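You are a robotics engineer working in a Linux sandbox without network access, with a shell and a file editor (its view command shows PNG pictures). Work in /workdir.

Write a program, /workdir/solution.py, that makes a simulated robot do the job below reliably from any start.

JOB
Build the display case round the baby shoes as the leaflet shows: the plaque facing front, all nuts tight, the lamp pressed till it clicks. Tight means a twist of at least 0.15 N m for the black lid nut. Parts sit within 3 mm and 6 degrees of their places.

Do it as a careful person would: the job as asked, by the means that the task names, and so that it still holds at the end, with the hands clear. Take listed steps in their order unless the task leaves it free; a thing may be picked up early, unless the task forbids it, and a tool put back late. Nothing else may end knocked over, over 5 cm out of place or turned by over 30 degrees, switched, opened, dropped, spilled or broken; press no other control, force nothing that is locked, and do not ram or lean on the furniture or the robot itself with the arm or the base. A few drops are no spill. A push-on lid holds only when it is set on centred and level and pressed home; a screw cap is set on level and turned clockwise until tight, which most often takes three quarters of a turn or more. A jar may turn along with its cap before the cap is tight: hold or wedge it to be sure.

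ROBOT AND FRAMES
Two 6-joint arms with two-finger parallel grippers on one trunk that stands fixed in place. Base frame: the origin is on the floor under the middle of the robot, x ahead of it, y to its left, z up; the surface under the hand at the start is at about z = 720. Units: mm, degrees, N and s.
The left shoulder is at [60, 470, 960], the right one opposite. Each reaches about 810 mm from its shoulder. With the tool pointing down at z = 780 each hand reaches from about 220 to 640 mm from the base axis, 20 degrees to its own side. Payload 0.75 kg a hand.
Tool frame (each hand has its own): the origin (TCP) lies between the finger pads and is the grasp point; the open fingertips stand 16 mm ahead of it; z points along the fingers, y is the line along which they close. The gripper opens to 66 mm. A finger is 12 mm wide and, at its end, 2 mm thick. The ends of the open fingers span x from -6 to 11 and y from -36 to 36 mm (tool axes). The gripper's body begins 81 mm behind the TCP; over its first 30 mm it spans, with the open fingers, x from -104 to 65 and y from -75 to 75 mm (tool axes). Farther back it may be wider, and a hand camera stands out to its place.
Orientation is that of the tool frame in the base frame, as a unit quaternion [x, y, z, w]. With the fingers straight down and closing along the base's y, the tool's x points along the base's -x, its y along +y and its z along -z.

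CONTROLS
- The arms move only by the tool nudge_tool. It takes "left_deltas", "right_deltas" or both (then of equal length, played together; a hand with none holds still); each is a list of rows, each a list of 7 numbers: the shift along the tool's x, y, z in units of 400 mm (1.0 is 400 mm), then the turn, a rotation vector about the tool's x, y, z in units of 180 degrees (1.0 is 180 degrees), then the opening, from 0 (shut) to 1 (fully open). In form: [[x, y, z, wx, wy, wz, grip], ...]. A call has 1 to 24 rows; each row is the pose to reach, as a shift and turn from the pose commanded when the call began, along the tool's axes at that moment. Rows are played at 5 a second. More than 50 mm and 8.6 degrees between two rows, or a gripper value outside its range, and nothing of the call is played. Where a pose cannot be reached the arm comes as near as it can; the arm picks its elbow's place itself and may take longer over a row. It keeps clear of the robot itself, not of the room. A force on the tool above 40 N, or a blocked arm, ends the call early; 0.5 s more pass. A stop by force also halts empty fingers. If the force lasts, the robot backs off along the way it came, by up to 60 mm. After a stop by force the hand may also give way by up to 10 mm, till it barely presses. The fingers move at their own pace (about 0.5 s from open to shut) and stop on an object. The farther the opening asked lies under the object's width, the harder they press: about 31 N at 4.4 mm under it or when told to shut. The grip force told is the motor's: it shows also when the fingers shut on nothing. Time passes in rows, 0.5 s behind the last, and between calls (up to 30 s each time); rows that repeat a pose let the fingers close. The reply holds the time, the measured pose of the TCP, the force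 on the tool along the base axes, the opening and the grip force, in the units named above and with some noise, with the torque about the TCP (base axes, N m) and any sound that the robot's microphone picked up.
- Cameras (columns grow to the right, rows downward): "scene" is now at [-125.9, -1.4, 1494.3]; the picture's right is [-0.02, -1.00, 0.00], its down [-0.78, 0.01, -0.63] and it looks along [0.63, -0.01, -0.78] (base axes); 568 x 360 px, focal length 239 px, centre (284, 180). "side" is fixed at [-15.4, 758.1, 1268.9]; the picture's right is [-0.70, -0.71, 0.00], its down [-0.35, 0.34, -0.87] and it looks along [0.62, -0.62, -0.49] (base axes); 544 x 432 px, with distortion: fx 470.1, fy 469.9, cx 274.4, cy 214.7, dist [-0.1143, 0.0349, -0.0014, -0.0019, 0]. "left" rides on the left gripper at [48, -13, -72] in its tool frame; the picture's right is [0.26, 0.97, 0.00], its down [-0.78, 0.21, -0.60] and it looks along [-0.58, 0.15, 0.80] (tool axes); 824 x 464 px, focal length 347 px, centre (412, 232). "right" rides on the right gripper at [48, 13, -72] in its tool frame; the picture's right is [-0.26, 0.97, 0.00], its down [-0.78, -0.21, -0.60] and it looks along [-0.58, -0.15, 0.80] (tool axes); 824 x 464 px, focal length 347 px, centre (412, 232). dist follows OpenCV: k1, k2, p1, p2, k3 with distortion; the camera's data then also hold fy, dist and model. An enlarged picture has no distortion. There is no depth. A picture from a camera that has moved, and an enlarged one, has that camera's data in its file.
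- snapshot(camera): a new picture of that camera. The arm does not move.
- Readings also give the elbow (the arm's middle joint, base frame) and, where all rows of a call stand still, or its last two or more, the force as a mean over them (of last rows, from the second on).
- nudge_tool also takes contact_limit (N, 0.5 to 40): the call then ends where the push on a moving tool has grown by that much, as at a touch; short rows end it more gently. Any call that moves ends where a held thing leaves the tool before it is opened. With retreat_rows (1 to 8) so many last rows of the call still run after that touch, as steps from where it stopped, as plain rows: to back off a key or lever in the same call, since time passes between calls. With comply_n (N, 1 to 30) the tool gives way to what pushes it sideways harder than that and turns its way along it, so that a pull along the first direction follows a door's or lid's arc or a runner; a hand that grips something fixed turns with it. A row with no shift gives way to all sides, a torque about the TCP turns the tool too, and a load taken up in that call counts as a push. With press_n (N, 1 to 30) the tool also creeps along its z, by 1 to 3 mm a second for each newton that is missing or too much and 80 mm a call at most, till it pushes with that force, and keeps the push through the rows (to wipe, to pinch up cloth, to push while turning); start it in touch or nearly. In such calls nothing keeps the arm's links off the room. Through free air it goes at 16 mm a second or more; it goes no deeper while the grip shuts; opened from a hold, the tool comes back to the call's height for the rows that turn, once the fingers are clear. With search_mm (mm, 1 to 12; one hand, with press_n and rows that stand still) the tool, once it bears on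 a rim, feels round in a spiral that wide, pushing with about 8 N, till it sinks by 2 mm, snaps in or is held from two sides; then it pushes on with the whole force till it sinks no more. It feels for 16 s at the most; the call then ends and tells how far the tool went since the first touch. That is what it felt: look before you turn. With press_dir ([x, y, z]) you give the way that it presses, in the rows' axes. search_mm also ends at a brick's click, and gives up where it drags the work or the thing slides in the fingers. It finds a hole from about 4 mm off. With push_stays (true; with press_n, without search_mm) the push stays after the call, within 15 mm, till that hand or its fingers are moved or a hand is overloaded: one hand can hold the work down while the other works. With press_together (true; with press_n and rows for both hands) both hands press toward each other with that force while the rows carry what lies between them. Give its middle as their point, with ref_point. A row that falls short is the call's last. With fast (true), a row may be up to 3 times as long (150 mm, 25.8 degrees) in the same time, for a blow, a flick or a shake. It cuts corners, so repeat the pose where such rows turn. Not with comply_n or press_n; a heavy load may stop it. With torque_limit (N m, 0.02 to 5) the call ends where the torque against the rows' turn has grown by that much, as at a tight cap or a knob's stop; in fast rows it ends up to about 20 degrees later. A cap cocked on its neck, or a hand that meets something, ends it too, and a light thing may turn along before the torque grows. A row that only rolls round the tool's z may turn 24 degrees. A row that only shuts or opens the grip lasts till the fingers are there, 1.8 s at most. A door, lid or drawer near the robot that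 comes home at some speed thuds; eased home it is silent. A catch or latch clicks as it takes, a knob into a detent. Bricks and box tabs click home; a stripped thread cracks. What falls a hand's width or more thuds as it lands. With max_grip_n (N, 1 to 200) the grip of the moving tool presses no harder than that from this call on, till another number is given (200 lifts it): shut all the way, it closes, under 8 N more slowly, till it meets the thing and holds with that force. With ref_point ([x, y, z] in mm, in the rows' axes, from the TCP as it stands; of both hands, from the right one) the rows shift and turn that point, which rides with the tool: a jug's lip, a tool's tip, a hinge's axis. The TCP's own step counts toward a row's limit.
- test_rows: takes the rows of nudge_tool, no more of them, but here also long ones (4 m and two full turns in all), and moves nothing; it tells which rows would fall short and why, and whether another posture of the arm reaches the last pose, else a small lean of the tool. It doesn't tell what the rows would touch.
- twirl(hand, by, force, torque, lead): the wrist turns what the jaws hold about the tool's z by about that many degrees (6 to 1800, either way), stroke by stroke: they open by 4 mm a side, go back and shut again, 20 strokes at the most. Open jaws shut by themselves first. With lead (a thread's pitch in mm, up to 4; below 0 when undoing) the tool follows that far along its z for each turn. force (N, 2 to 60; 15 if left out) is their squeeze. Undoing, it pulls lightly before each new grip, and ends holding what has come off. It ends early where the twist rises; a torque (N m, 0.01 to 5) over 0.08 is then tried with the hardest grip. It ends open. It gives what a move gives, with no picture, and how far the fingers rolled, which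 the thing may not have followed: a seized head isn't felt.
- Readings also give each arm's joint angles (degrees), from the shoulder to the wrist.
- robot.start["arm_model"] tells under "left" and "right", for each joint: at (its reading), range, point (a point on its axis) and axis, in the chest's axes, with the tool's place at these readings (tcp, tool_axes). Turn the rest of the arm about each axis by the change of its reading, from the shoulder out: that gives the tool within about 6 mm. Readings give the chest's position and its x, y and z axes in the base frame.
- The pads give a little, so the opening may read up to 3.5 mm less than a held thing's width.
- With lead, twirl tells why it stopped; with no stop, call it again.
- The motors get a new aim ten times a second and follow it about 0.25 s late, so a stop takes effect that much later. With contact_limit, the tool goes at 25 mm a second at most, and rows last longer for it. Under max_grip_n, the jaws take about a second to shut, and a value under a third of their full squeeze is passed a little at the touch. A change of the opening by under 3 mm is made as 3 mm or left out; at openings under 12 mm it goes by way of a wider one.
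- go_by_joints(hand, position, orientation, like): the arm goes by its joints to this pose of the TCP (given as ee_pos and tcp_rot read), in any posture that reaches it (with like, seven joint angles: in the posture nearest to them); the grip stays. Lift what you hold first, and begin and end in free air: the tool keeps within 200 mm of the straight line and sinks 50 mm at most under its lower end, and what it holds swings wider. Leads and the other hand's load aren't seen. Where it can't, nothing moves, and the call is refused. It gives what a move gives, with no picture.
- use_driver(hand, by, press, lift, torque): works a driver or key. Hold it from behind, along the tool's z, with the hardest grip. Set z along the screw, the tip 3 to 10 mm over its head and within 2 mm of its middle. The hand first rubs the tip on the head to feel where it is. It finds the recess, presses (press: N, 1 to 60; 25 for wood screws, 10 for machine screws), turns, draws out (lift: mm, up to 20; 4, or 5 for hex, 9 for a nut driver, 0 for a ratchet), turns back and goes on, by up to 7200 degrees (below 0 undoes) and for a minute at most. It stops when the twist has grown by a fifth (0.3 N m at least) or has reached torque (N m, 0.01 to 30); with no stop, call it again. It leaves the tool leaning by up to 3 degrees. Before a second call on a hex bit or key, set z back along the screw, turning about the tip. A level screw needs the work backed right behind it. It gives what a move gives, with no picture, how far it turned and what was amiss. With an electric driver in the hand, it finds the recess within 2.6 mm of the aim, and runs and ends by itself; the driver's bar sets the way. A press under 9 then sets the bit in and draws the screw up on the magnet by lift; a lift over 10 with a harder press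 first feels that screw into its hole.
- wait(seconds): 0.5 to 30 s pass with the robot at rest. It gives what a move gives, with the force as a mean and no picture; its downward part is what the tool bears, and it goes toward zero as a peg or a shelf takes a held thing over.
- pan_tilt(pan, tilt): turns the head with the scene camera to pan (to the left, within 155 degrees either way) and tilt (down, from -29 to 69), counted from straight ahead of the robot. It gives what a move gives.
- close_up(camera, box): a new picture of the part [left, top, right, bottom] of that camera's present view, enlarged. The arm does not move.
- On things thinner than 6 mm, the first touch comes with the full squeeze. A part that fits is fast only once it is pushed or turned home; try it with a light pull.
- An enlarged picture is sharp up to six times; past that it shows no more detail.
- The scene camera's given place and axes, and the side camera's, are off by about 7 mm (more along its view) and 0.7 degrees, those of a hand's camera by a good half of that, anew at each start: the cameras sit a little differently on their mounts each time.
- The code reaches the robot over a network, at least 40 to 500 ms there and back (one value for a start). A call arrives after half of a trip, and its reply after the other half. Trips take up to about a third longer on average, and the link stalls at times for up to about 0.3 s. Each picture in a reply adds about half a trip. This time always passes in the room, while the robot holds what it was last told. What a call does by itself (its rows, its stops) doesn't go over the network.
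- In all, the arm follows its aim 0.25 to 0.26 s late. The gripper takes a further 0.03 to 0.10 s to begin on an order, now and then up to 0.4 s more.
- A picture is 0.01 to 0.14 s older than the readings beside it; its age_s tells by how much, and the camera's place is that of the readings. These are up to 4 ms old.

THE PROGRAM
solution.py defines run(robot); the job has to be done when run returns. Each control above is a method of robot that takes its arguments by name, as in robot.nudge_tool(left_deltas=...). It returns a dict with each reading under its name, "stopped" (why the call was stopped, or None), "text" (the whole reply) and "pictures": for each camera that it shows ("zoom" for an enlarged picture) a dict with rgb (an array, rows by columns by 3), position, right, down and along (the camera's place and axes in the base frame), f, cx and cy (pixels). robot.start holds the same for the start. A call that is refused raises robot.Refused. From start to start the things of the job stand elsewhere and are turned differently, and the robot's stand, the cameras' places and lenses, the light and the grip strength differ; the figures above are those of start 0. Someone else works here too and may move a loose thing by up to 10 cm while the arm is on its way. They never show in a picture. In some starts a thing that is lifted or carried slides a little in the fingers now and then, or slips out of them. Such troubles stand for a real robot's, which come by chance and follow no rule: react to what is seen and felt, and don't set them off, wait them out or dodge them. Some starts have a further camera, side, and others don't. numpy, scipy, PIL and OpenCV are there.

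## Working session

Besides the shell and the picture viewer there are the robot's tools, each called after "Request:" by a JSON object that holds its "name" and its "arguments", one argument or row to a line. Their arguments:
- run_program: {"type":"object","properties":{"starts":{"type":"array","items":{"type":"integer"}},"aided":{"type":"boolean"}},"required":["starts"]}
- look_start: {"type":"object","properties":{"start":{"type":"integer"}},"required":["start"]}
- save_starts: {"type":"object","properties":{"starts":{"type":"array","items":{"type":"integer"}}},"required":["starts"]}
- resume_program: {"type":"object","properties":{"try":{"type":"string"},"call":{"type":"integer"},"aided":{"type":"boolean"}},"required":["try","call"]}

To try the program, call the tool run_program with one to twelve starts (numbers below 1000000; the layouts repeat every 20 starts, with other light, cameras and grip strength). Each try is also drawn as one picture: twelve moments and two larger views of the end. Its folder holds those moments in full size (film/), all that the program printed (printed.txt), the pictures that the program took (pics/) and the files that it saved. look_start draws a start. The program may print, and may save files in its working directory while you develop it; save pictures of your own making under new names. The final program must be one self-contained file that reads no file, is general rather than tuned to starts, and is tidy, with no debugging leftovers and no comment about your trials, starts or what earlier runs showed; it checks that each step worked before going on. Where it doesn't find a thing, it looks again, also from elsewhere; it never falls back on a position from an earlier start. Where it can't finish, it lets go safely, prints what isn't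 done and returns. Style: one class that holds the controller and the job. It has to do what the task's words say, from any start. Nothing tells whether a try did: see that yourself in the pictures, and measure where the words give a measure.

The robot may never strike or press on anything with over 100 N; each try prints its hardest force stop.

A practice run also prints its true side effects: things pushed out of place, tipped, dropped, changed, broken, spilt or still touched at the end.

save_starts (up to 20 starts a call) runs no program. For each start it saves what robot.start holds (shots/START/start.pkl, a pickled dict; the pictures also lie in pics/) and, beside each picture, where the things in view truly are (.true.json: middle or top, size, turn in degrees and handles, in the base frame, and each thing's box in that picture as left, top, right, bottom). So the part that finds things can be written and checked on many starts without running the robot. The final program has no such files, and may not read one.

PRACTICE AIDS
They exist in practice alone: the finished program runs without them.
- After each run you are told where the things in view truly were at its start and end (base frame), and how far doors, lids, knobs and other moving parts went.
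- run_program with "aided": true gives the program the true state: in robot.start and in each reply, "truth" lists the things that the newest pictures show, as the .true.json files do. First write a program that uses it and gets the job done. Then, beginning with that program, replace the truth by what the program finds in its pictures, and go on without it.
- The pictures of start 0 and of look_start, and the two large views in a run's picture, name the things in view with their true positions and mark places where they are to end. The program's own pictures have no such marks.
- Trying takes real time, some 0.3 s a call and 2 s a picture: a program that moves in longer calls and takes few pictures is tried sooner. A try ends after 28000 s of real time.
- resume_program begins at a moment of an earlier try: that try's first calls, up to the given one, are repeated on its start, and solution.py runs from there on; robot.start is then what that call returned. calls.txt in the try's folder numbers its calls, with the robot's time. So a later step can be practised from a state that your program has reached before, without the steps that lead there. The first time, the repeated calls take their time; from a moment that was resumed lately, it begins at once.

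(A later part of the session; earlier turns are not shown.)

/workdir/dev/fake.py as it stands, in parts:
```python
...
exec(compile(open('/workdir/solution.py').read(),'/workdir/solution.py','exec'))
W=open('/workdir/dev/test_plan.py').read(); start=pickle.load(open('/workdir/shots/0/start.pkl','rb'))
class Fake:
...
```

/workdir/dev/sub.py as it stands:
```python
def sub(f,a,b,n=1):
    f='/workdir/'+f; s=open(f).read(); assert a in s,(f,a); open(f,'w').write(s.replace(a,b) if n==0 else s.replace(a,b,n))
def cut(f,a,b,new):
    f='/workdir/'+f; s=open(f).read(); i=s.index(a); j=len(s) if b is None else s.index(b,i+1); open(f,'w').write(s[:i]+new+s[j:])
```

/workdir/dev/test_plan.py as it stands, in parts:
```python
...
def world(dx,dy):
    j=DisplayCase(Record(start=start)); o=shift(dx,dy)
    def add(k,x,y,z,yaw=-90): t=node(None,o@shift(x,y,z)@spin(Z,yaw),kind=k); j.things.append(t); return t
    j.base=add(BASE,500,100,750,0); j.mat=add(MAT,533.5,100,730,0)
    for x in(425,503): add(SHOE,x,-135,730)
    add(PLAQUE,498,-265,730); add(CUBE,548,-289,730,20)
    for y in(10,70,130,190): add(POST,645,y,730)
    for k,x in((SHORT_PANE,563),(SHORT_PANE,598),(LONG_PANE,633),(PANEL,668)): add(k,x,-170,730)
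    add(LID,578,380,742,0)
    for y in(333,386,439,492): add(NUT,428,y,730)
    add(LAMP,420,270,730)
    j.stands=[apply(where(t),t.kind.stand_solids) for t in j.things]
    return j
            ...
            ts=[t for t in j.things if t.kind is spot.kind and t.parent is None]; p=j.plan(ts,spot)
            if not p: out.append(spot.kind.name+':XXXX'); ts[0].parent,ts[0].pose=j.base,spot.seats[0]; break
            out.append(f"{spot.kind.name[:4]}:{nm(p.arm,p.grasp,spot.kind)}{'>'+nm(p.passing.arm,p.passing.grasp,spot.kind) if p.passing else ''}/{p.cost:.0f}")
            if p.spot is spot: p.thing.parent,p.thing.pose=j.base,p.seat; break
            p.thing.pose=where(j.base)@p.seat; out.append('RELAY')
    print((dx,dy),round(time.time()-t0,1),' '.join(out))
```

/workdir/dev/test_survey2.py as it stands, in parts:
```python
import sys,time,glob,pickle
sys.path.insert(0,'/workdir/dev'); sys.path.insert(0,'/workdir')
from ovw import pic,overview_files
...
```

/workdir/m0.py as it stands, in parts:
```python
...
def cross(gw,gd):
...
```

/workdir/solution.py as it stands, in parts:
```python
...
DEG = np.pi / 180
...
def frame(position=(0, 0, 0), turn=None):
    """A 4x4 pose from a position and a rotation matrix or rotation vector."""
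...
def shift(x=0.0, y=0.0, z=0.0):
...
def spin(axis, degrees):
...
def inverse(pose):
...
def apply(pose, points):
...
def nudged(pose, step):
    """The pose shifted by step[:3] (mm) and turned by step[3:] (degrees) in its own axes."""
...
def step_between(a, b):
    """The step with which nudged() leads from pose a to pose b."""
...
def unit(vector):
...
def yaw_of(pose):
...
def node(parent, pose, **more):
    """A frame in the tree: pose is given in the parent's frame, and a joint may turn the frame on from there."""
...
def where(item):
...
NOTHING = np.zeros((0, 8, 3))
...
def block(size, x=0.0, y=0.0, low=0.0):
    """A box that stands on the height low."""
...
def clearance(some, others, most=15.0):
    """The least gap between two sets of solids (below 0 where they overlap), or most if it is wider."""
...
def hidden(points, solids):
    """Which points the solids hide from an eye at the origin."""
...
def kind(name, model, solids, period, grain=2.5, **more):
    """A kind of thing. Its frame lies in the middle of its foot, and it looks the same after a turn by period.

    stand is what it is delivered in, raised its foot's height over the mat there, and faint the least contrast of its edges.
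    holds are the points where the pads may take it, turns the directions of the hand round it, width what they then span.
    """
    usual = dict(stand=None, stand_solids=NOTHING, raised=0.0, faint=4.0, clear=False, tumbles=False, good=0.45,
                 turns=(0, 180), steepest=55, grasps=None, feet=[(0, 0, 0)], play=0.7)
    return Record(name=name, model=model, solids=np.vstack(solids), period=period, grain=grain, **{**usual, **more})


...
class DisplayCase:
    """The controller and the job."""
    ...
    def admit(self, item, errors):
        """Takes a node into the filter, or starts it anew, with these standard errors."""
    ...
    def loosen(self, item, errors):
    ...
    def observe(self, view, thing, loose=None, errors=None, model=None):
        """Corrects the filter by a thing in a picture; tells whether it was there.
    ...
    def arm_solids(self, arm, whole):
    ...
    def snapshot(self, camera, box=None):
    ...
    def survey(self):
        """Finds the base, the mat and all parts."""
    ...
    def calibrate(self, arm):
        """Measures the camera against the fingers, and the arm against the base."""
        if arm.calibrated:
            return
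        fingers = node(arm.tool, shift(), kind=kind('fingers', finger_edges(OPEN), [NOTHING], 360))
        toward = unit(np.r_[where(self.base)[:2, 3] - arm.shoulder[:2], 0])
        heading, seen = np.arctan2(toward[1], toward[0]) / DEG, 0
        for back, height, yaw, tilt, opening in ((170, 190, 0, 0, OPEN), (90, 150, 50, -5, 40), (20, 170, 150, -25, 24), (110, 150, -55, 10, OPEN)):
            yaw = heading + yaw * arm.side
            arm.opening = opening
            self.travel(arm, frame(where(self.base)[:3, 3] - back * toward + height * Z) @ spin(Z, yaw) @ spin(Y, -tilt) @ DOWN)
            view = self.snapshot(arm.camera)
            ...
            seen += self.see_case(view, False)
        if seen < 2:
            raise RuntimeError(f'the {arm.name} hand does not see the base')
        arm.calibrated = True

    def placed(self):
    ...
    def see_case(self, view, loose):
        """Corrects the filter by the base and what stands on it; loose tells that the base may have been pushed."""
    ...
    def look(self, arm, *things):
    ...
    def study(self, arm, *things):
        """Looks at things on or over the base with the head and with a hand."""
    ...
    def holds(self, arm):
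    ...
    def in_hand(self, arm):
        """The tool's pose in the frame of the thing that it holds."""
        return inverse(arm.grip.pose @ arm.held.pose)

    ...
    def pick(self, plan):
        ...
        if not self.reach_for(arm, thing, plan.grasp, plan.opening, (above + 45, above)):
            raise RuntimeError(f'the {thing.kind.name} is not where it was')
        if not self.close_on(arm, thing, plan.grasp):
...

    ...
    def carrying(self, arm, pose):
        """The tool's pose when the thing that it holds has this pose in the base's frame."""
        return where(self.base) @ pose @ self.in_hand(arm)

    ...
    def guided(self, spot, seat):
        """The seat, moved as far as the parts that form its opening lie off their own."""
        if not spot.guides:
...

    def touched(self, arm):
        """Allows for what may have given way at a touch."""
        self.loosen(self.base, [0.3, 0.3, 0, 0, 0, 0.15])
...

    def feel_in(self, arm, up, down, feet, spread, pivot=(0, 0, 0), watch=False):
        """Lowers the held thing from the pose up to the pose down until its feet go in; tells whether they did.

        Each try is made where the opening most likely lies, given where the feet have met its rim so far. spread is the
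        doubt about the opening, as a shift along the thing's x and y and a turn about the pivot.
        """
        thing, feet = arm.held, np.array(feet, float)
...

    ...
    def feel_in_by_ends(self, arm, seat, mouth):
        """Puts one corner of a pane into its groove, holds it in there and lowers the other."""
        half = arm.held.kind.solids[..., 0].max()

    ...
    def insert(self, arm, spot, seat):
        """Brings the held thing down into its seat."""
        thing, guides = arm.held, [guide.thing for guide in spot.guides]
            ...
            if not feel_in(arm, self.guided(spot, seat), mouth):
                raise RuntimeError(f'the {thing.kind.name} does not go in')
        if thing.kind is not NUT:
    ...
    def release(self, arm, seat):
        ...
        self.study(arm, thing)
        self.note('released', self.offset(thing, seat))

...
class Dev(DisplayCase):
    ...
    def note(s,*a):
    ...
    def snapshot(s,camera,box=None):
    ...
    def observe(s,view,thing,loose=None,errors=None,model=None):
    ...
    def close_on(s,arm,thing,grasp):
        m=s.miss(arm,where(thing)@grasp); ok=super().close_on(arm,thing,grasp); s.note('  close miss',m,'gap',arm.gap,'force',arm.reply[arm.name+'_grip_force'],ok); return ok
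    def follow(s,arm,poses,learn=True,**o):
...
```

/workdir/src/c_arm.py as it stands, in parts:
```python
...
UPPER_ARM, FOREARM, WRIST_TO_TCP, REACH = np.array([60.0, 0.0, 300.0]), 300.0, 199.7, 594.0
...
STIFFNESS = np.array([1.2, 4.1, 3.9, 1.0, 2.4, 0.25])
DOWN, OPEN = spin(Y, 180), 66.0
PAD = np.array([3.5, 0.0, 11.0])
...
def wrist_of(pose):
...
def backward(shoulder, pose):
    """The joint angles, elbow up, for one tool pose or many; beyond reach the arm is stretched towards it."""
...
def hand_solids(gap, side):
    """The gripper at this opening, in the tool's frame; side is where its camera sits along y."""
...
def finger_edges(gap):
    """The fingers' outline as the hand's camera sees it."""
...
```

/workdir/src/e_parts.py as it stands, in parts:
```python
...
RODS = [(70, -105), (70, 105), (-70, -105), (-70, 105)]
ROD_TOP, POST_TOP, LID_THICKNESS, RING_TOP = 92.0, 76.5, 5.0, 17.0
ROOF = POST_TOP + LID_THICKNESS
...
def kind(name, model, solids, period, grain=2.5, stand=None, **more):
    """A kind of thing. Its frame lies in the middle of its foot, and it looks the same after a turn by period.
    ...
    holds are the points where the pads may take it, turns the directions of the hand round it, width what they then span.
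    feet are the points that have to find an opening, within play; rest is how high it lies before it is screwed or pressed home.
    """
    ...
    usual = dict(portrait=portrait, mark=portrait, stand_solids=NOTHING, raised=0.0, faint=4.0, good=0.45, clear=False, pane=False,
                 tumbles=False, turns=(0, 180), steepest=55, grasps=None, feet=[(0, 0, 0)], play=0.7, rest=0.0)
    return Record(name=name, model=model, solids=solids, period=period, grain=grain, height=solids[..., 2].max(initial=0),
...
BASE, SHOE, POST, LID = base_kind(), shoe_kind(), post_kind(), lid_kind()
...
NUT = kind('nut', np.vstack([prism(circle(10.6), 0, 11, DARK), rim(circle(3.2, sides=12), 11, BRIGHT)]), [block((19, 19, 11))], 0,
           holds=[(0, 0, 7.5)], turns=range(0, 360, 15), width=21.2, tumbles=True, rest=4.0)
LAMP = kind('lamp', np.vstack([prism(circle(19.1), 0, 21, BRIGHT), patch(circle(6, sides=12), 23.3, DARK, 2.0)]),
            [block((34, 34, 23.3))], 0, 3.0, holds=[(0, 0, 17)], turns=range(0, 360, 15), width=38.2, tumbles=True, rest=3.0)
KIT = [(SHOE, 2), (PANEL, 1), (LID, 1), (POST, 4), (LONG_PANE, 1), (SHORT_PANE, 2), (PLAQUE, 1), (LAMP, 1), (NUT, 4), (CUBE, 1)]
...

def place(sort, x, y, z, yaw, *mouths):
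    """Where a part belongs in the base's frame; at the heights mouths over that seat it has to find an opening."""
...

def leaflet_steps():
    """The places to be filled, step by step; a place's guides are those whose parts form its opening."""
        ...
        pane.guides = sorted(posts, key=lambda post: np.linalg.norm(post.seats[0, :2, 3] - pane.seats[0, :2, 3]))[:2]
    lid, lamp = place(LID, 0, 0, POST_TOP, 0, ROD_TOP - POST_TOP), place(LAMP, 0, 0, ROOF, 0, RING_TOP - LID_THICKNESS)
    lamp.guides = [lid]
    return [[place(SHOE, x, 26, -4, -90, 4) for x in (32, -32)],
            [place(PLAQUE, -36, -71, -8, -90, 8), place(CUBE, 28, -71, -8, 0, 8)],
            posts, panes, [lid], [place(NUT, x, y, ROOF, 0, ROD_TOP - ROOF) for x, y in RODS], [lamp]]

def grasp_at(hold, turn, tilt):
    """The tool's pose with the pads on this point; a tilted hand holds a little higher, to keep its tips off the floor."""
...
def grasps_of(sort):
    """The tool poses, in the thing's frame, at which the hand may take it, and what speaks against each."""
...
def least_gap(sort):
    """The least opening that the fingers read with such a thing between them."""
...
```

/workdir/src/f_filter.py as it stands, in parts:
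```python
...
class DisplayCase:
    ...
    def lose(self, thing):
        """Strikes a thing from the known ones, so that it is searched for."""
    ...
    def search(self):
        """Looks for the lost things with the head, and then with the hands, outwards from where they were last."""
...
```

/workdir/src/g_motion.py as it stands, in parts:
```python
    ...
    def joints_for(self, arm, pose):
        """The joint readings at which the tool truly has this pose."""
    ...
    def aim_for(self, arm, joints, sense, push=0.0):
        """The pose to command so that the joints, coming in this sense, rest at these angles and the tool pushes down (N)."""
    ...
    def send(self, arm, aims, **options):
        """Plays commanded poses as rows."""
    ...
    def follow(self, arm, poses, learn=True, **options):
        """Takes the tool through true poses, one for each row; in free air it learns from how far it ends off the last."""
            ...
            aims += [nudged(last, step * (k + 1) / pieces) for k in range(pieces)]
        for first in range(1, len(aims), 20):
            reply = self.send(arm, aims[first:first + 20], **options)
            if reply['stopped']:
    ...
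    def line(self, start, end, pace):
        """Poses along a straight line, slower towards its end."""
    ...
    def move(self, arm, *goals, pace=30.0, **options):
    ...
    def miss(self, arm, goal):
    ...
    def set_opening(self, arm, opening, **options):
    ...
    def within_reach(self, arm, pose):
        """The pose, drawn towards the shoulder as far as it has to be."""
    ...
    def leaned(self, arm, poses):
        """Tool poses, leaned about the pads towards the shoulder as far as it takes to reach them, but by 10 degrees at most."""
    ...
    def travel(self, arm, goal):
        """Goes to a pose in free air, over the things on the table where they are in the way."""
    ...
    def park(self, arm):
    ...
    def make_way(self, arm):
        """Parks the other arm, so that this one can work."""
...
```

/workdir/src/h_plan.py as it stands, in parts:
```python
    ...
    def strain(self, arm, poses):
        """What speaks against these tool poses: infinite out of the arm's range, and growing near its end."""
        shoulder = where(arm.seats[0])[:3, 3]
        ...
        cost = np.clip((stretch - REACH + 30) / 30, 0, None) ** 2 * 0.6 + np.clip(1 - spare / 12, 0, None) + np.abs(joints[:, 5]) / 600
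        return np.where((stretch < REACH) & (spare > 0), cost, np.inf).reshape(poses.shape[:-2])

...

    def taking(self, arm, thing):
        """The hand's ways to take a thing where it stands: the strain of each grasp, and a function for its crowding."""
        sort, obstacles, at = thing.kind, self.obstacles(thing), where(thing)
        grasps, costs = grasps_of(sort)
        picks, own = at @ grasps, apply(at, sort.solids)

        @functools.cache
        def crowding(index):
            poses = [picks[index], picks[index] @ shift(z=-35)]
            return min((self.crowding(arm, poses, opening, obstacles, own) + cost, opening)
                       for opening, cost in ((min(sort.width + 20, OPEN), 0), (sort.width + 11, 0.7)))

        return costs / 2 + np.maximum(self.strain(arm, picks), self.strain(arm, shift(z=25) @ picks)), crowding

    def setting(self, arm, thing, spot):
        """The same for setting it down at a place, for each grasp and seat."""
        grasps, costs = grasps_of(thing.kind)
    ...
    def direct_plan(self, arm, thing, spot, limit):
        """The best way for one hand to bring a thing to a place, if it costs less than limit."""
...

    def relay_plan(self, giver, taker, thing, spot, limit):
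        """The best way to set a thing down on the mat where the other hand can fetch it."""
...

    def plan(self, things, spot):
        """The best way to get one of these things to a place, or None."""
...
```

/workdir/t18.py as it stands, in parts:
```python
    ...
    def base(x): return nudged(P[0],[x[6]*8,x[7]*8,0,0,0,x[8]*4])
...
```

```bash
cd /workdir && cat > /tmp/edit2.py <<'E'
import sys; sys.path.insert(0,'/workdir/dev')
from sub import *
sub('src/e_parts.py',", play=0.7, rest=0.0)",", play=0.7)")
sub('src/e_parts.py',"feet are the points that have to find an opening, within play; rest is how high it lies before it is screwed or pressed home.","feet are the points that have to find an opening, within play.")
sub('src/e_parts.py',", rest=4.0)",")"); sub('src/e_parts.py',", rest=3.0)",")")
cut('src/e_parts.py','def place(','def leaflet_steps',
'''def place(sort, x, y, z, yaw, *mouths, rest=0.0):
    """Where a part belongs in the base's frame; at the heights mouths over that seat it has to find an opening.

    It lies higher by rest until it is screwed or pressed home.
    """
    seats = np.array([shift(x, y, z) @ spin(Z, yaw + turn) for turn in range(0, 360, sort.period or 15)])
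    return Record(kind=sort, seats=seats, mouths=mouths, depth=max(mouths, default=0), rest=rest, guides=[], thing=None, done=False)


''')
cut('src/e_parts.py','    lid, lamp = place','    lamp.guides',
'''    lid, nuts = place(LID, 0, 0, POST_TOP, 0, ROD_TOP - POST_TOP), [place(NUT, x, y, ROOF, 0, ROD_TOP - ROOF, rest=4) for x, y in RODS]
    lamp = place(LAMP, 0, 0, ROOF, 0, RING_TOP - LID_THICKNESS, rest=3)
''')
sub('src/e_parts.py',"[place(NUT, x, y, ROOF, 0, ROD_TOP - ROOF) for x, y in RODS], [lamp]]","nuts, [lamp]]")

# ---- planning
sub('src/h_plan.py',"""        return np.where((stretch < REACH) & (spare > 0), cost""","""        for failed in arm.shunned:
            cost += 2.5 * ((np.linalg.norm(flat[:, :3, 3] - failed[:3, 3], axis=1) < 25)
                           & (np.sum(flat[:, :3, :3] * failed[:3, :3], (1, 2)) > 1 + 2 * np.cos(25 * DEG)))
        return np.where((stretch < REACH) & (spare > 0), cost""")
sub('src/h_plan.py','''infinite out of the arm's range, and growing near its end."""''','''infinite out of the arm's range, more near its end or an earlier failure."""''')
cut('src/h_plan.py','    def taking(','    def setting(',
'''    def taking(self, arm, thing):
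        """The hand's ways to take a thing where it stands: the strain of each grasp, and a function for its crowding."""
        sort, obstacles, at = thing.kind, self.obstacles(thing), where(thing)
        grasps, costs = grasps_of(sort)
        picks, own = self.leaned(arm, at @ grasps) if sort.pane else at @ grasps, apply(at, sort.solids)
        leans = np.linalg.norm(picks[:, :3, 2] - (at @ grasps)[:, :3, 2], axis=1) / DEG

        @functools.cache
        def crowding(index):
            poses = [picks[index], picks[index] @ shift(z=-35)]
            return min((self.crowding(arm, poses, opening, obstacles, own) + cost, opening)
                       for opening, cost in ((min(sort.width + 20, OPEN), 0), (sort.width + 11, 0.7)))

        return costs / 2 + leans + np.maximum(self.strain(arm, picks), self.strain(arm, shift(z=25) @ picks)), crowding

''')
cut('src/h_plan.py','    def relay_plan(','    def plan(',
'''    def free_spots(self, thing):
        """Level places with room for a thing and the fingers: on the mat, and on the lid once that is on."""
        length, width, _ = np.ptp(thing.kind.solids, axis=(0, 1))
        room, obstacles = block((length + 48, width + 48, 10), low=3), self.obstacles(thing)
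        poses = [where(self.mat) @ shift(x, y) @ spin(Z, -90) for x in range(-120, 121, 24) for y in range(-384, 385, 24)]
        poses += [where(self.base) @ shift(x, y, ROOF) for x in (-22, 22) for y in (-62, 62) if self.placed(LID)]
        return [pose for pose in poses if clearance(apply(pose, room), obstacles) > 0]

    def resting_place(self, sort, pose, *mouths):
        pose = inverse(where(self.base)) @ pose
        return place(sort, *pose[:3, 3], yaw_of(pose), *mouths)

    def relay_plan(self, giver, taker, thing, spot, limit):
        """The best way to set a thing down where the other hand can fetch it."""
        if self.taking(giver, thing)[0].min() + self.setting(taker, thing, spot)[0].min() + 2.5 >= limit:
            return None
        poses = sorted(self.free_spots(thing), key=lambda pose: max(np.linalg.norm(pose[:3, 3] - arm.shoulder) for arm in self.arms))
        home, best = thing.pose, None
        for pose, yaw in itertools.product(poses[:3] + poses[4:9:2], range(0, thing.kind.period or 1, 30)):
            thing.pose = pose @ spin(Z, yaw)
            onward = self.direct_plan(taker, thing, spot, limit - 2.5)
            thing.pose = home
            if onward is not None:
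                first = self.direct_plan(giver, thing, self.resting_place(thing.kind, pose @ spin(Z, yaw)), limit - 2.5 - onward.cost)
                if first is not None:
                    first.cost += 2.5 + onward.cost
                    limit, best = first.cost, first
        return best

''')
open('/workdir/src/h_plan.py','a').write('''
    def turning_plan(self, spot):
        """The hand, and its grasps round a nut from first to last, for a long clockwise stroke with little tilt."""
        at, obstacles, best = where(self.base) @ spot.seats[0], self.obstacles(spot.thing), None
        for tilt, arm in itertools.product(sorted(range(-50, 51, 5), key=abs), self.arms):
            if best is not None and best.worth > 7.5 * STROKE_ROWS - 1.5 * abs(tilt):
                break
            grasps = np.array([grasp_at((0, 0, 8.5), turn, tilt) for turn in np.arange(0, -360, -7.5)])
            poses = at @ grasps
            costs = np.maximum(self.strain(arm, poses), self.strain(arm, shift(z=20) @ poses))
            for index in np.flatnonzero(np.isfinite(costs)):
                costs[index] += self.crowding(arm, [poses[index]], NUT.width + 12, obstacles)
            rolls = backward(arm.shoulder, poses)[:, 5]
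            for first in np.flatnonzero(np.isfinite(costs)):
                run = (first + np.arange(STROKE_ROWS + 1)) % len(poses)
                run = run[np.cumprod(np.isfinite(costs[run]) & (np.abs(np.diff(rolls[run], prepend=rolls[first])) < 30)) > 0]
                worth = 7.5 * (len(run) - 1) - 1.5 * abs(tilt) - 10 * costs[run].mean()
                if len(run) > 3 and (best is None or worth > best.worth):
                    best = Record(worth=worth, arm=arm, grasps=grasps[run])
        return best

    def vantage(self, arms, points, facing, worker=None):
        """The hand and pose from which these points, on a surface that faces this way, are best seen; None if there is none.

        It keeps away from the arm worker and from the room under it.
        """
        obstacles, best, limit = self.obstacles(), None, 12.0
        busy = NOTHING if worker is None else self.arm_solids(worker, True)
        screens = np.vstack([self.obstacles(worker and worker.held, opaque=True), busy])
        busy = np.vstack([busy - depth * Z for depth in (0, 55, 110)])
        options = np.array(list(itertools.product(range(0, 360, 15), range(-45, 16, 15), (230, 290, 350))))
        for arm in arms:
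            lens, ray = arm.camera.pose[:3, 3], arm.camera.pose[:3, :3] @ unit([0, -0.3, 1])
            poses = np.array([frame(points.mean(0)) @ spin(Z, yaw) @ spin(Y, -tilt) @ DOWN @ frame(-lens - distance * ray)
                              for yaw, tilt, distance in options])
            costs = self.strain(arm, poses) + options[:, 2] / 200 + 5 * (1 - np.abs(poses[:, :3, :3] @ ray @ facing))
            if worker is not None:
                costs[(wrist_of(poses)[:, 1] - wrist_of(where(worker.tool))[1]) * arm.side < 80] = np.inf
            for index in np.argsort(costs):
                if costs[index] >= limit:
                    break
                hand, eye = apply(poses[index], hand_solids(OPEN, -arm.side)), apply(poses[index], lens)
                cost = costs[index] + 4 * hidden(points - eye, screens - eye).mean()
                if cost < limit and clearance(hand, obstacles, 30) >= 30 and clearance(hand, busy, 45) >= 45:
                    limit, best = cost, Record(arm=arm, pose=poses[index])
        return best
''')
sub('src/c_arm.py',"DOWN, OPEN = spin(Y, 180), 66.0","DOWN, OPEN, STROKE_ROWS = spin(Y, 180), 66.0, 20")
sub('src/g_motion.py',"range(1, len(aims), 20):\n            reply = self.send(arm, aims[first:first + 20], **options)","range(1, len(aims), STROKE_ROWS + 1):\n            reply = self.send(arm, aims[first:first + STROKE_ROWS + 1], **options)")
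E
python3 /tmp/edit2.py; cat > src/i_skills.py <<'E'

    # ------------------------------------------------------------ taking things

    def calibrate(self, arm):
        """Measures the camera against the fingers, and the arm against the base."""
        fingers = node(arm.tool, shift(), kind=kind('fingers', finger_edges(OPEN), [NOTHING], 360))
        toward = unit(np.r_[where(self.base)[:2, 3] - arm.shoulder[:2], 0])
        heading, seen = np.arctan2(toward[1], toward[0]) / DEG, 0
        self.make_way(arm)
        for back, height, yaw, tilt, arm.opening in ((170, 190, 0, 0, OPEN), (90, 150, 50, -5, 40), (20, 170, 150, -25, 24),
                                                     (110, 150, -55, 10, OPEN)):
            turn = spin(Z, heading + yaw * arm.side) @ spin(Y, -tilt) @ DOWN
            self.travel(arm, frame(where(self.base)[:3, 3] - back * toward + height * Z) @ turn)
            view = self.snapshot(arm.camera)
            self.observe(view, fingers, model=finger_edges(arm.gap))
            seen += self.see_case(view)
        if seen < 2:
            raise RuntimeError(f'the {arm.name} hand does not see the base')

    def settle(self, arm, goal):
        if np.linalg.norm(self.miss(arm, goal)[:3]) > 1.2:
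            self.follow(arm, [goal])

    def reach_for(self, arm, thing, grasp, opening, distances):
        """Brings the open fingers round a thing, looking at it from these distances on the way; tells whether it was there."""
        def goal(distance):
            return self.within_reach(arm, self.leaned(arm, where(thing) @ grasp) @ shift(z=-distance))

        arm.opening = OPEN if thing.parent is None else opening
        self.travel(arm, goal(distances[0]))
        for distance in distances[1:] + (7,):
            if not self.look(arm, thing)[0] and thing.parent is None:
                return False
            arm.opening = opening
            self.move(arm, goal(distance), pace=16)
        self.move(arm, goal(0), pace=8)
        self.settle(arm, goal(0))
        if np.linalg.norm(self.miss(arm, goal(0))[:3]) > 4.5:
            arm.shunned.append(goal(0))
            raise RuntimeError(f'the fingers do not get round the {thing.kind.name}')
        return True

    def squeeze(self, arm, sort):
        self.set_opening(arm, 0)
        if not least_gap(sort) < arm.gap < sort.width * 1.45 + 3:
            arm.shunned.append(where(arm.tool))
            raise RuntimeError(f'the fingers missed the {sort.name}')

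    def close_on(self, arm, thing, grasp):
        """Shuts the fingers on a thing, which they draw to their middle."""
        self.squeeze(arm, thing.kind)
        off = step_between(shift(), frame(-PAD) @ inverse(where(arm.tool)) @ where(thing) @ grasp @ frame(PAD))
        self.note('  closed off', off, 'gap', arm.gap, 'force', arm.reply[arm.name + '_grip_force'])
        thing.parent, thing.pose, arm.held = arm.grip, frame(-PAD) @ inverse(grasp), thing
        arm.grip.pose = nudged(frame(PAD), off * [1, 0, 1, 0, 1, 0])
        self.admit(thing, np.zeros(6))
        self.admit(arm.grip, [1.0, 0.4, 1.0, 1.0, 2.0, 1.0 if thing.kind.period else 0.1])

    def pick(self, plan):
        arm, thing = plan.arm, plan.thing
        above = thing.kind.height - plan.grasp[2, 3] + 28
        self.make_way(arm)
        if not self.reach_for(arm, thing, plan.grasp, plan.opening, (above + 45, above)):
            arm.shunned.append(where(thing) @ plan.grasp)
            self.mirages.append((thing.kind.name, where(thing)[:3, 3]))
            self.lose(thing)
            raise RuntimeError(f'the {thing.kind.name} is not where it was')
        thing.home = where(thing)
        self.close_on(arm, thing, plan.grasp)
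        self.move(arm, self.within_reach(arm, shift(z=35) @ where(arm.tool)), pace=10)
        self.look(arm, thing)

    def withdraw(self, arm, distance):
        """Opens the fingers where they press on something, and draws them back."""
        if arm.opening < arm.gap - 1.5:
            self.set_opening(arm, arm.gap + 10)
        self.move(arm, self.within_reach(arm, where(arm.tool) @ shift(z=-distance)), pace=16, learn=False)

    def pass_on(self, giver, passing):
        taker, thing = passing.arm, giver.held
        self.travel(giver, passing.meeting @ self.in_hand(giver))
        self.look(giver, thing)
        self.reach_for(taker, thing, passing.grasp, min(thing.kind.width + 20, OPEN), (60, 35))
        self.close_on(taker, thing, passing.grasp)
        giver.held = None
        self.set_opening(giver, min(thing.kind.width + 20, OPEN))
        self.withdraw(giver, 60)
        self.make_way(taker)
        self.look(taker, thing)

    # ------------------------------------------------------------ putting things in

    def in_hand(self, arm):
        """The tool's pose in the frame of the thing that it holds."""
        return inverse(arm.grip.pose @ arm.held.pose)

    def carrying(self, arm, pose):
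        """The tool's pose when the thing that it holds has this pose in the base's frame."""
        return where(self.base) @ pose @ self.in_hand(arm)

    def on_base(self, thing):
        return inverse(where(self.base)) @ where(thing)

    def offset(self, thing, seat):
        """The step from a seat to where the thing's middle is, in the base's axes."""
        middle = frame(seat[:3, 3] + thing.kind.height / 2 * Z)
        return step_between(middle, self.on_base(thing) @ inverse(seat) @ middle)

    def guided(self, spot, seat):
        """The seat, moved as far as the parts that form its opening lie off their own."""
        if not spot.guides:
            return seat
        level = seat[2, 3] + spot.depth
        meant = np.array([np.r_[guide.seats[0, :2, 3], level] for guide in spot.guides])
        found = np.array([apply(self.on_base(guide.thing), Z * (level - guide.seats[0, 2, 3])) for guide in spot.guides])
        turn = np.cross(unit(meant[0] - meant[-1]), unit(found[0] - found[-1]))[2]
        return shift(*(found - meant).mean(0)[:2]) @ seat @ frame(turn=Z * turn)

    def touched(self, arm):
        """Allows for what may have given way at a touch."""
        self.loosen(self.base, [0.3, 0.3, 0, 0, 0, 0.15])
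        self.loosen(arm.grip, [0.15, 0, 0.15, 0.1, 1.8 if arm.held.kind.pane else 0.6, 0.1])
        for guide in self.other(arm).watched[1:]:
            self.loosen(guide, [0.1, 0.1, 0.1, 0.15, 0.15, 0.6])

    def watch(self, arm, guides):
        """Turns the other hand's camera on the face of the held pane, which its own hand sees only edge on."""
        other, pane = self.other(arm), arm.held
        half = pane.kind.solids[..., 0].max()
        points = apply(where(pane), list(itertools.product((-half, half), (0,), (-70, -40, -10, 30))))
        stand = self.vantage([other], points, where(pane)[:3, 1], arm)
        self.note('  watch', stand and (apply(inverse(where(pane)) @ stand.pose, other.camera.pose[:3, 3]), stand.pose[:3, 3]))
        if stand is not None:
            other.opening = OPEN
            self.travel(other, stand.pose)
            self.look(other, pane)
            other.watched = [pane] + guides

    def feel_in(self, arm, up, down, feet, spread, pivot=(0, 0, 0)):
        """Lowers the held thing from the pose up to the pose down until its feet go in; tells whether they did.

        Each try is made where the opening most likely lies, given where the feet have met its rim so far. spread is the
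        doubt about the opening, as a shift along the thing's x and y and a turn about the pivot.
        """
        thing, feet = arm.held, np.array(feet, float)
        about = up @ frame(pivot)
        draws = np.random.default_rng(0).normal(size=(300, 3)) * spread * np.repeat([1, 2], 150)[:, None]
        guesses = [about @ shift(x, y) @ spin(Z, yaw) @ inverse(about) for x, y, yaw in np.vstack([np.zeros(3), draws])]
        openings = np.array([apply(guess @ down, feet)[:, :2] for guess in guesses])
        near = np.exp(-np.linalg.norm(openings[:, None] - openings, axis=3).max(2) ** 2 / thing.kind.play ** 2 / 2)
        odds, sunk = np.ones(len(guesses)), apply(down, feet)[:, 2].mean() + 2.6
        for attempt in range(12):
            aside = guesses[(near @ odds).argmax() if attempt else 0]
            self.follow(arm, [self.carrying(arm, shift(z=2.5) @ aside @ up)], learn=attempt == 0)
            self.follow(arm, [self.carrying(arm, aside @ up)])
            self.follow(arm, self.line(self.carrying(arm, aside @ up), self.carrying(arm, aside @ down), 3), learn=False)
            self.touched(arm)
            if thing.kind.pane or attempt % 4 == 3:
                self.study(arm, thing)
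            landed = apply(self.on_base(thing), feet)
            self.note('  hop', attempt, 'aim', (apply(aside @ down, feet) - apply(down, feet))[0, :2], 'landed', (landed - apply(down, feet)).ravel(), 'F', arm.reply[arm.name + '_force'], 'grip', step_between(frame(PAD), arm.grip.pose))
            if landed[:, 2].mean() < sunk:
                return True
            odds *= 1 - 0.85 * np.exp(-(np.linalg.norm(openings - landed[:, :2], axis=2).max(1) / thing.kind.play) ** 4)
        return False

    def feel_in_level(self, arm, seat, mouth):
        feet = arm.held.kind.feet
        yaw = 0.5 / np.abs(feet).max() / DEG if len(feet) > 1 else 0
        return self.feel_in(arm, shift(z=mouth + 2) @ seat, shift(z=mouth - 4.5) @ seat, feet, [0.5, 0.5, yaw])

    def feel_in_by_ends(self, arm, seat, mouth):
        """Puts one corner of a pane into its groove, holds it in there and lowers the other."""
        half = arm.held.kind.solids[..., 0].max()

        def leaning(end, along, height, rise):
            return seat @ shift(end * half + end * along, 0, mouth + height) @ spin(Y, end * rise / (2 * half) / DEG) @ shift(-end * half)

        end = min((1, -1), key=lambda end: self.strain(arm, self.carrying(arm, leaning(end, 0, 4, 10))))
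        first, second = (end * half, 0, 0), (-end * half, 0, 0)
        return (self.feel_in(arm, leaning(end, -1.0, 2, 10), leaning(end, -1.0, -5, 10), [first], [0.3, 0.6, 0])
                and self.feel_in(arm, leaning(end, 1.0, -6, 8.5), leaning(end, 1.0, -6, 0), [second], [0, 0, 0.35 / half / DEG], first))

    def lower(self, arm, seat, height, floor):
        """Lowers the held thing in steps to this height over its seat, or onto the floor; tells whether it came along."""
        thing, now = arm.held, self.offset(arm.held, seat)[2]
        for goal in np.linspace(now, height, int(np.ceil(max(now - height, 1) / 14)) + 1)[1:]:
            for push in (0, 5):
                self.move(arm, self.carrying(arm, shift(z=goal - push) @ seat), pace=6, learn=False)
                self.touched(arm)
                if thing.kind.pane or push:
                    self.study(arm, thing)
                self.note('  lower', goal - push, self.offset(thing, seat), 'F', arm.reply[arm.name + '_force'])
                if self.offset(thing, seat)[2] < max(goal + 3.5, floor + 2.5):
                    break
            else:
                return False
        return True

    def hover(self, arm, spot, seat, height):
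        """Holds the thing this high over its seat and measures it there."""
        self.move(arm, self.within_reach(arm, self.carrying(arm, shift(z=height) @ seat)), pace=8)
        self.study(arm, *[guide.thing for guide in spot.guides], arm.held)

    def insert(self, arm, spot, seat):
        """Brings the held thing down into its seat."""
        thing, guides = arm.held, [guide.thing for guide in spot.guides]
        by_ends = len(guides) == 2
        if np.linalg.norm(self.offset(thing, seat)[:2]) > 10:
            self.travel(arm, self.carrying(arm, shift(z=spot.depth + 30) @ seat))
            self.study(arm, *guides, thing)
        self.hover(arm, spot, seat, spot.depth + (16 if by_ends else 10))
        if by_ends:
            self.watch(arm, guides)
        if not spot.mouths and not self.lower(arm, seat, -2.5, 1):
            raise RuntimeError(f'something is in the way of the {thing.kind.name}')
        for mouth, height in zip(spot.mouths, [mouth + 5 for mouth in spot.mouths[1:]] + [spot.rest - 2.5]):
            for attempt in range(4):
                if attempt or by_ends or mouth < spot.depth:
                    self.hover(arm, spot, seat, mouth + 8)
                feel_in = self.feel_in_by_ends if by_ends else self.feel_in_level
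                if feel_in(arm, self.guided(spot, seat), mouth) and self.lower(arm, seat, height, spot.rest):
                    break
            else:
                arm.shunned.append(where(arm.tool))
                self.move(arm, self.within_reach(arm, self.carrying(arm, shift(z=spot.depth + 15) @ seat)), pace=8)
                raise RuntimeError(f'the {thing.kind.name} does not go in')
        self.note('seated', self.offset(thing, seat))

    def release(self, arm):
        """Takes the push off the held thing, lets it go, draws back and looks where it stays."""
        self.send(arm, [self.aim_for(arm, arm.joints, np.zeros(6))] * 2)
        thing, depth, arm.held = arm.held, arm.held.kind.height - self.in_hand(arm)[2, 3], None
        thing.parent, thing.pose = self.base, self.on_base(thing)
        self.admit(thing, [1, 1, 1, 1, 1, 1.5])
        self.withdraw(arm, depth + 36)
        self.set_opening(arm, max(arm.opening, 40))
        self.loosen(self.base, [0.5, 0.5, 0, 0, 0, 0.3])
        return self.study(arm, thing)[0]

    def sits(self, thing, spot):
        """Whether a thing lies in its place."""
        off = min((self.offset(thing, seat) for seat in spot.seats), key=lambda off: abs(off[5]))
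        self.note('released', off)
        return np.hypot(*off[:2]) < 3.5 and off[2] < spot.rest + 3 and np.hypot(*off[3:5]) < 6 and (abs(off[5]) < 6 or not spot.kind.period)

    def leave_loose(self, thing):
        thing.parent, thing.pose = None, where(thing)
        self.admit(thing, [2, 2, 1, 1, 1, 2])

    def set_aside(self, arm):
        """Puts the held thing back in its stand, or else on the nearest free spot."""
        thing, sort, obstacles = arm.held, arm.held.kind, self.obstacles(arm.held)
        poses = sorted(self.free_spots(thing), key=lambda pose: np.linalg.norm(pose[:3, 3] - where(thing)[:3, 3]))
        spots = [self.resting_place(sort, thing.home, sort.stand_solids[..., 2].max())] if len(sort.stand_solids) else []
        spots += [self.resting_place(sort, pose @ spin(Z, turn)) for pose in poses for turn in (0, 180)]
        options = ((spot, seat) for spot in spots for seat in spot.seats for tool in [self.carrying(arm, seat)]
                   if self.strain(arm, np.array([tool, shift(z=30) @ tool])).max() < 2
                   and self.crowding(arm, [tool], sort.width + 8, obstacles) < np.inf)
        for spot, seat in itertools.islice(options, 3):
            try:
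                self.insert(arm, spot, seat)
                break
            except RuntimeError:
                if arm.held is None:
                    raise
        else:
            self.lower(arm, self.on_base(thing), -200, -200)
        self.release(arm)
        self.leave_loose(thing)

    # ------------------------------------------------------------ the job

    def fill(self, spot):
        """Brings a part to its place, by way of a resting place or the other hand where it has to."""
        def loose():
            return [thing for thing in self.things if thing.kind is spot.kind and thing.parent is None]

        while spot.thing is None:
            if not loose() or not all(thing.sought for thing in self.lost):
                self.search()
            plan = self.plan(loose(), spot)
            if plan is None:
                raise RuntimeError(f'no {spot.kind.name} is found within reach')
            arm, thing = plan.arm, plan.thing
            self.pick(plan)
            if plan.passing is not None:
                self.pass_on(arm, plan.passing)
                arm = plan.passing.arm
            self.insert(arm, plan.spot, plan.seat)
            seen = self.release(arm)
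            self.note('  seen', seen)
            if plan.spot is spot and self.sits(thing, spot):
                spot.thing = thing
                continue
            self.leave_loose(thing)
            if plan.spot is spot:
                raise RuntimeError(f'the {spot.kind.name} does not sit in its place')

    def tighten(self, spot):
        """Screws a nut down stroke by stroke, until its twist stops the hand twice at the same place."""
        nut, plan = spot.thing, self.turning_plan(spot)
        if plan is None:
            raise RuntimeError('no hand can turn the nut')
        arm, grasps, opening = plan.arm, plan.grasps, NUT.width + 12
        self.note('TURN', arm.name, 'tilt', -np.degrees(np.arcsin(np.hypot(*grasps[0][:2, 2]))), 'rows', len(grasps) - 1)
        self.make_way(arm)
        turned, stopped = 0.0, False
        while turned < 2600:
            nut.pose = shift(z=spot.rest) @ spot.seats[0]
            self.admit(nut, [0.3, 0.3, 0.7, 0.2, 0.2, 0])
            if turned == 0 or stopped:
                self.reach_for(arm, nut, grasps[0], opening, (45, 25))
            else:
                self.follow(arm, list(where(nut) @ grasps[-2::-1]))
                self.look(arm, nut)
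                self.settle(arm, where(nut) @ grasps[0])
            self.squeeze(arm, NUT)
            before = where(arm.tool)
            reply = self.follow(arm, list(where(nut) @ grasps[1:]), learn=False, torque_limit=0.27 if turned < 1800 else 0.18)
            angle = max((30 - yaw_of(where(arm.tool) @ inverse(before))) % 360 - 30, 1)
            self.note('  stroke', angle, turned, 'z', self.offset(nut, spot.seats[0]), 'gap', arm.gap, reply[arm.name + '_force'], reply[arm.name + '_torque'], reply['stopped'])
            turned, spot.rest = turned + angle, max(spot.rest - angle / 360, 0)
            self.loosen(self.base, [0.2, 0.2, 0, 0, 0, 0.15])
            self.set_opening(arm, opening)
            tight, stopped = stopped and angle < 35, 'torque' in (reply['stopped'] or '')
            if reply['stopped']:
                self.withdraw(arm, 40)
            if tight and stopped:
                return
        raise RuntimeError('the nut does not get tight')

    def press(self, spot, clicks):
        """Presses the lamp with the shut fingertips, harder each time, until more than so many clicks have been heard."""
        lamp = spot.thing
        touches = np.array([shift(z=LAMP.height) @ spin(Z, turn) @ spin(Y, -tilt) @ DOWN @ shift(-PAD[0], 0, -16)
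                            for turn in range(0, 360, 15) for tilt in range(-45, 1, 5)])
        poses = frame(where(lamp)[:3, 3]) @ touches
        costs = np.array([np.maximum(self.strain(arm, poses), self.strain(arm, shift(z=25) @ poses)) for arm in self.arms])
        side, index = np.unravel_index(np.argmin(costs + 8 * (1 + touches[:, 2, 2])), costs.shape)
        arm = self.arms[side]

        def touch(height):
            return frame(where(lamp)[:3, 3] + height * Z) @ touches[index]

        self.make_way(arm)
        arm.opening = 0
        self.travel(arm, touch(25))
        self.study(arm, lamp)
        self.move(arm, touch(4), touch(0), pace=5)
        for push in (8, 14, 20, 26, 32):
            self.send(arm, [self.aim_for(arm, self.joints_for(arm, touch(-2)), np.eye(6)[1], push)] * 3)
            self.note('  press', push, self.miss(arm, touch(0)), arm.reply[arm.name + '_force'], 'clicks', self.clicks - clicks)
            if self.clicks > clicks and push >= 20:
                break
        self.move(arm, touch(35), pace=6, learn=False)
        if self.clicks == clicks:
            arm.shunned.append(touch(0))
            raise RuntimeError('the lamp does not click')

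    def free_hands(self):
        """Draws the empty hands back, and sets down what a hand holds."""
        for arm in self.arms:
            if arm.held is None and not arm.parked:
                self.withdraw(arm, 45)
        for arm in self.arms:
            if arm.held is not None:
                self.make_way(arm)
                self.set_aside(arm)

    def persist(self, work, *arguments, tries=6):
        """Does a piece of work, and begins it again after a setback."""
        for attempt in range(tries):
            try:
                if attempt:
                    self.free_hands()
                return work(*arguments)
            except (RuntimeError, self.robot.Refused) as error:
                setback = error
                print(f'Setback: {setback}.')
                self.note('SETBACK', setback)
        raise RuntimeError(setback)

    def complete(self, spot):
        clicks = self.clicks
        self.persist(self.fill, spot)
        if spot.kind is NUT:
            self.persist(self.tighten, spot)
        if spot.kind is LAMP:
            self.persist(self.press, spot, clicks)
        spot.done = True

    def stand_clear(self):
        self.free_hands()
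        for arm in self.arms:
            self.park(arm)

    def build(self):
        spots = [spot for step in self.steps for spot in step]
        try:
            self.survey()
            for arm in self.arms:
                self.persist(self.calibrate, arm, tries=2)
            for spot in spots:
                self.complete(spot)
        except (RuntimeError, self.robot.Refused) as error:
            print(f'Giving up: {error}.')
        try:
            self.persist(self.stand_clear, tries=3)
        except RuntimeError:
            print('The hands could not be drawn clear.')
        undone = [spot.kind.name for spot in spots if not spot.done]
        print('Not done: ' + ', '.join(undone) + '.' if undone else 'The display case is built.')
E
cat > src/z_run.txt <<'E'


def run(robot):
    DisplayCase(robot).build()
E
cat > build.py <<'E'
import glob,sys,re
tail=sys.argv[1:]
src=''.join(open(f).read() for f in sorted(glob.glob('src/[a-z]_*.py')))
if not tail: src=''.join(l for l in src.splitlines(True) if not l.lstrip().startswith('self.note('))+open('src/z_run.txt').read()
for t in tail: src+='\n\n'+open(t).read()
compile(src,'solution.py','exec'); open('solution.py','w').write(src); print(len(src.splitlines()),'lines')
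E
sed -i 's/j.stands=\[apply/j.lost=[]; j.stands=[apply/' dev/test_plan.py
python3 - <<'E'
import sys; sys.path.insert(0,'/workdir/dev')
from sub import *
sub('dev/test_plan.py',"if p.spot is spot: p.thing.parent,p.thing.pose=j.base,p.seat; break",
"""if p.spot is spot:
                p.thing.parent,p.thing.pose=j.base,p.seat; spot.thing=p.thing
                if spot.kind is NUT: q=j.turning_plan(spot); out.append('T:XXXX' if q is None else f"T{q.arm.name[0]}{np.degrees(np.arccos(-q.grasps[0][2,2])):.0f}x{len(q.grasps)-1}")
                break""")
sub('dev/test_plan.py',"ts[0].parent,ts[0].pose=j.base,spot.seats[0]; break","ts[0].parent,ts[0].pose=j.base,spot.seats[0]; spot.thing=ts[0]; break")
E
python3 dev/test_plan.py
```

```text
(0, 0) 10.1 shoe:r-45@30>l+25/6 shoe:XXXX plaq:r-25@10/3 cube:r+0/7 RELAY cube:l-30/4 post:l+40d/7 post:l-25/2 post:l-35/3 post:l+50d/9 green panel:XXXX shor:r-30@45>l-25@-15/5 shor:r-25@15/4 long:r-35@30/5 lid:l+5/0 nut:l-35/4 Tr45x11 nut:l+5/2 Tl0x20 nut:l-10/3 Tr15x20 nut:l+0/2 Tl0x20 lamp:l+5/1
(-50, 0) 10.7 shoe:r-45@30>l+25/6 shoe:r-30@30/7 plaq:r-15@10/2 cube:r-30/4 post:l-35/3 post:l-20/1 post:l-35/3 post:l+35d/6 gree:r-25@45>l-30@-15/7 shor:r-35@45>l-20@-15/5 shor:r-10@15/2 long:r-30/2 lid:l+0/0 nut:l-30/3 Tr40x14 nut:l+0/2 Tl0x20 nut:l+5/2 Tr0x20 nut:l+0/2 Tl0x20 lamp:l+0/1
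(-50, -50) 13.1 shoe:r-30@30/5 shoe:r-20@15/4 plaq:r+0/1 cube:r+15/2 post:r-40/4 post:l-20/1 post:l-30/2 post:l-50/5 gree:r-20@45>l-35@-15/6 shor:r-30@45>l-25@-15/5 shor:r+0/1 long:r-15/1 lid:l+5/0 nut:l-40/4 Tr30x17 nut:l+0/2 Tl0x20 nut:l-15/3 Tr0x20 nut:l+0/2 Tl0x20 lamp:l+5/1
(-50, -100) 16.8 shoe:r-25@15/3 shoe:r+10@15/3 plaq:r+5@-10/1 cube:r+10/1 post:r-30/2 post:l-30/2 post:r-40/4 post:l-40/4 gree:r-25@30/4 shor:r-30@45>l-25@-15/5 shor:r+0/0 long:r+5/0 lid:l-15/1 nut:l+45/7 Tr10x20 nut:l-10/2 Tl10x20 nut:l-25/3 Tr0x20 nut:l+0/2 Tl0x20 lamp:l-20/2
(-50, -150) 18.0 shoe:r-20/2 shoe:r+5/2 plaq:r-15@-10/1 cube:r-5/1 post:r-20/1 post:l-40/4 post:r-30/2 post:r+35d/5 gree:r-15@15/3 shor:r-35@15/5 shor:r+0/0 long:r+0/0 lid:l-25/1 nut:l-10/8 RELAY nut:r-15/3 Tr0x20 nut:l-15/3 Tl30x17 nut:l-40/4 Tr0x20 nut:l+0/2 Tl0x20 lamp:l-25/3
(-100, 0) 9.4 shoe:l+25/4 shoe:r-20@30/5 plaq:r+5@-10/2 cube:r-20/3 post:l-25/1 post:l-10/0 post:l-20/1 post:l-35/3 gree:r-10@45>l-35@-30/6 shor:r-30@45>l-25@-15/5 shor:r-5/1 long:r-20/1 lid:l+0/0 nut:l-20/3 Tr30x17 nut:l+0/2 Tl0x20 nut:l+0/2 Tr0x20 nut:l-5/2 Tl0x20 lamp:l+0/1
(-100, -50) 11.2 shoe:r-25@15/3 shoe:r+15@15/3 plaq:r+0@-10/1 cube:r+10/1 post:r-30/2 post:l-5/0 post:l-20/1 post:l-35/3 gree:r-25@30/4 shor:r-30@45>l-25@-15/5 shor:r+0/0 long:r-10/0 lid:l+0/0 nut:l-30/3 Tr5x20 nut:l+0/2 Tl0x20 nut:l-10/2 Tr0x20 nut:l+0/2 Tl0x20 lamp:l+0/1
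(-100, -100) 13.3 shoe:r-20/2 shoe:r+10/2 plaq:r-15@-10/1 cube:r-5/1 post:r-15/1 post:l-15/1 post:r-30/2 post:l-30/2 gree:r-15@15/2 shor:r-40@45>l-15@-15/5 shor:r+0/0 long:r+0/0 lid:l+5/0 nut:l-40/5 Tr0x20 nut:l+0/2 Tl0x20 nut:l-20/3 Tr0x20 nut:l+0/2 Tl0x20 lamp:l+5/2
(-100, -150) 18.0 shoe:r-5/1 shoe:r+0/2 plaq:r-15@-10/1 cube:r-10/1 post:r-5/0 post:l-30/2 post:r-20/1 post:r-35/3 gree:r-5@-15/1 shor:r-25@15/3 shor:r+0/0 long:r+0/0 lid:l-15/1 nut:l+0/7 RELAY nut:r+5/2 Tr0x20 nut:l-10/2 Tl5x20 nut:l-35/4 Tr0x20 nut:l+0/2 Tl0x20 lamp:l-20/2
(-100, -200) 12.7 shoe:r+0/1 shoe:r+0/2 plaq:r-15@-10/1 cube:r-10/1 post:r+0/0 post:r-20/1 post:r-20/1 post:r-35/3 gree:r+0/0 shor:r-5/1 shor:r+0/0 long:r+0/0 lid:l-30/2 nut:r+25/4 Tr0x20 nut:l-15/3 Tl30x17 nut:l-45/5 Tr0x20 nut:l+0/2 Tl0x20 lamp:l-30/3
(-150, -50) 11.2 shoe:r-20/3 shoe:r+10@15/2 plaq:r-5/1 cube:r+5/1 post:r-15/1 post:l+0/0 post:l+10/0 post:l-20/1 gree:r-15@-15/2 shor:r-30@45>l-25@-15/5 shor:r+0/0 long:r+5/0 lid:l+0/0 nut:l-20/3 Tr0x20 nut:l+0/2 Tl0x20 nut:l-5/2 Tr0x20 nut:l-5/2 Tl0x20 lamp:l+0/1
(-150, -100) 9.1 shoe:r+5@15/1 shoe:r+0/2 plaq:r-15@-10/1 cube:r-10/1 post:r-5/0 post:l-5/0 post:r-20/1 post:l-20/1 gree:r-5@-15/1 shor:r-30@45>l-25@-15/5 shor:r+0/0 long:r+0/0 lid:l+0/0 nut:l-30/4 Tr0x20 nut:l+0/2 Tl0x20 nut:l-15/3 Tr0x20 nut:l+0/2 Tl0x20 lamp:l+0/1
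(-150, -200) 11.3 shoe:r+0/1 shoe:r+0/2 plaq:r-15@-10/1 cube:r-10/1 post:r+0/0 post:r-15/1 post:r-10/0 post:r-25/1 gree:r+0/0 shor:r+0/0 shor:r+0/0 long:r+0/0 lid:l-20/1 nut:r+20/4 Tr0x20 nut:l-10/2 Tl10x20 nut:l-40/5 Tr0x20 nut:l+0/2 Tr0x20 lamp:r-5/2
```

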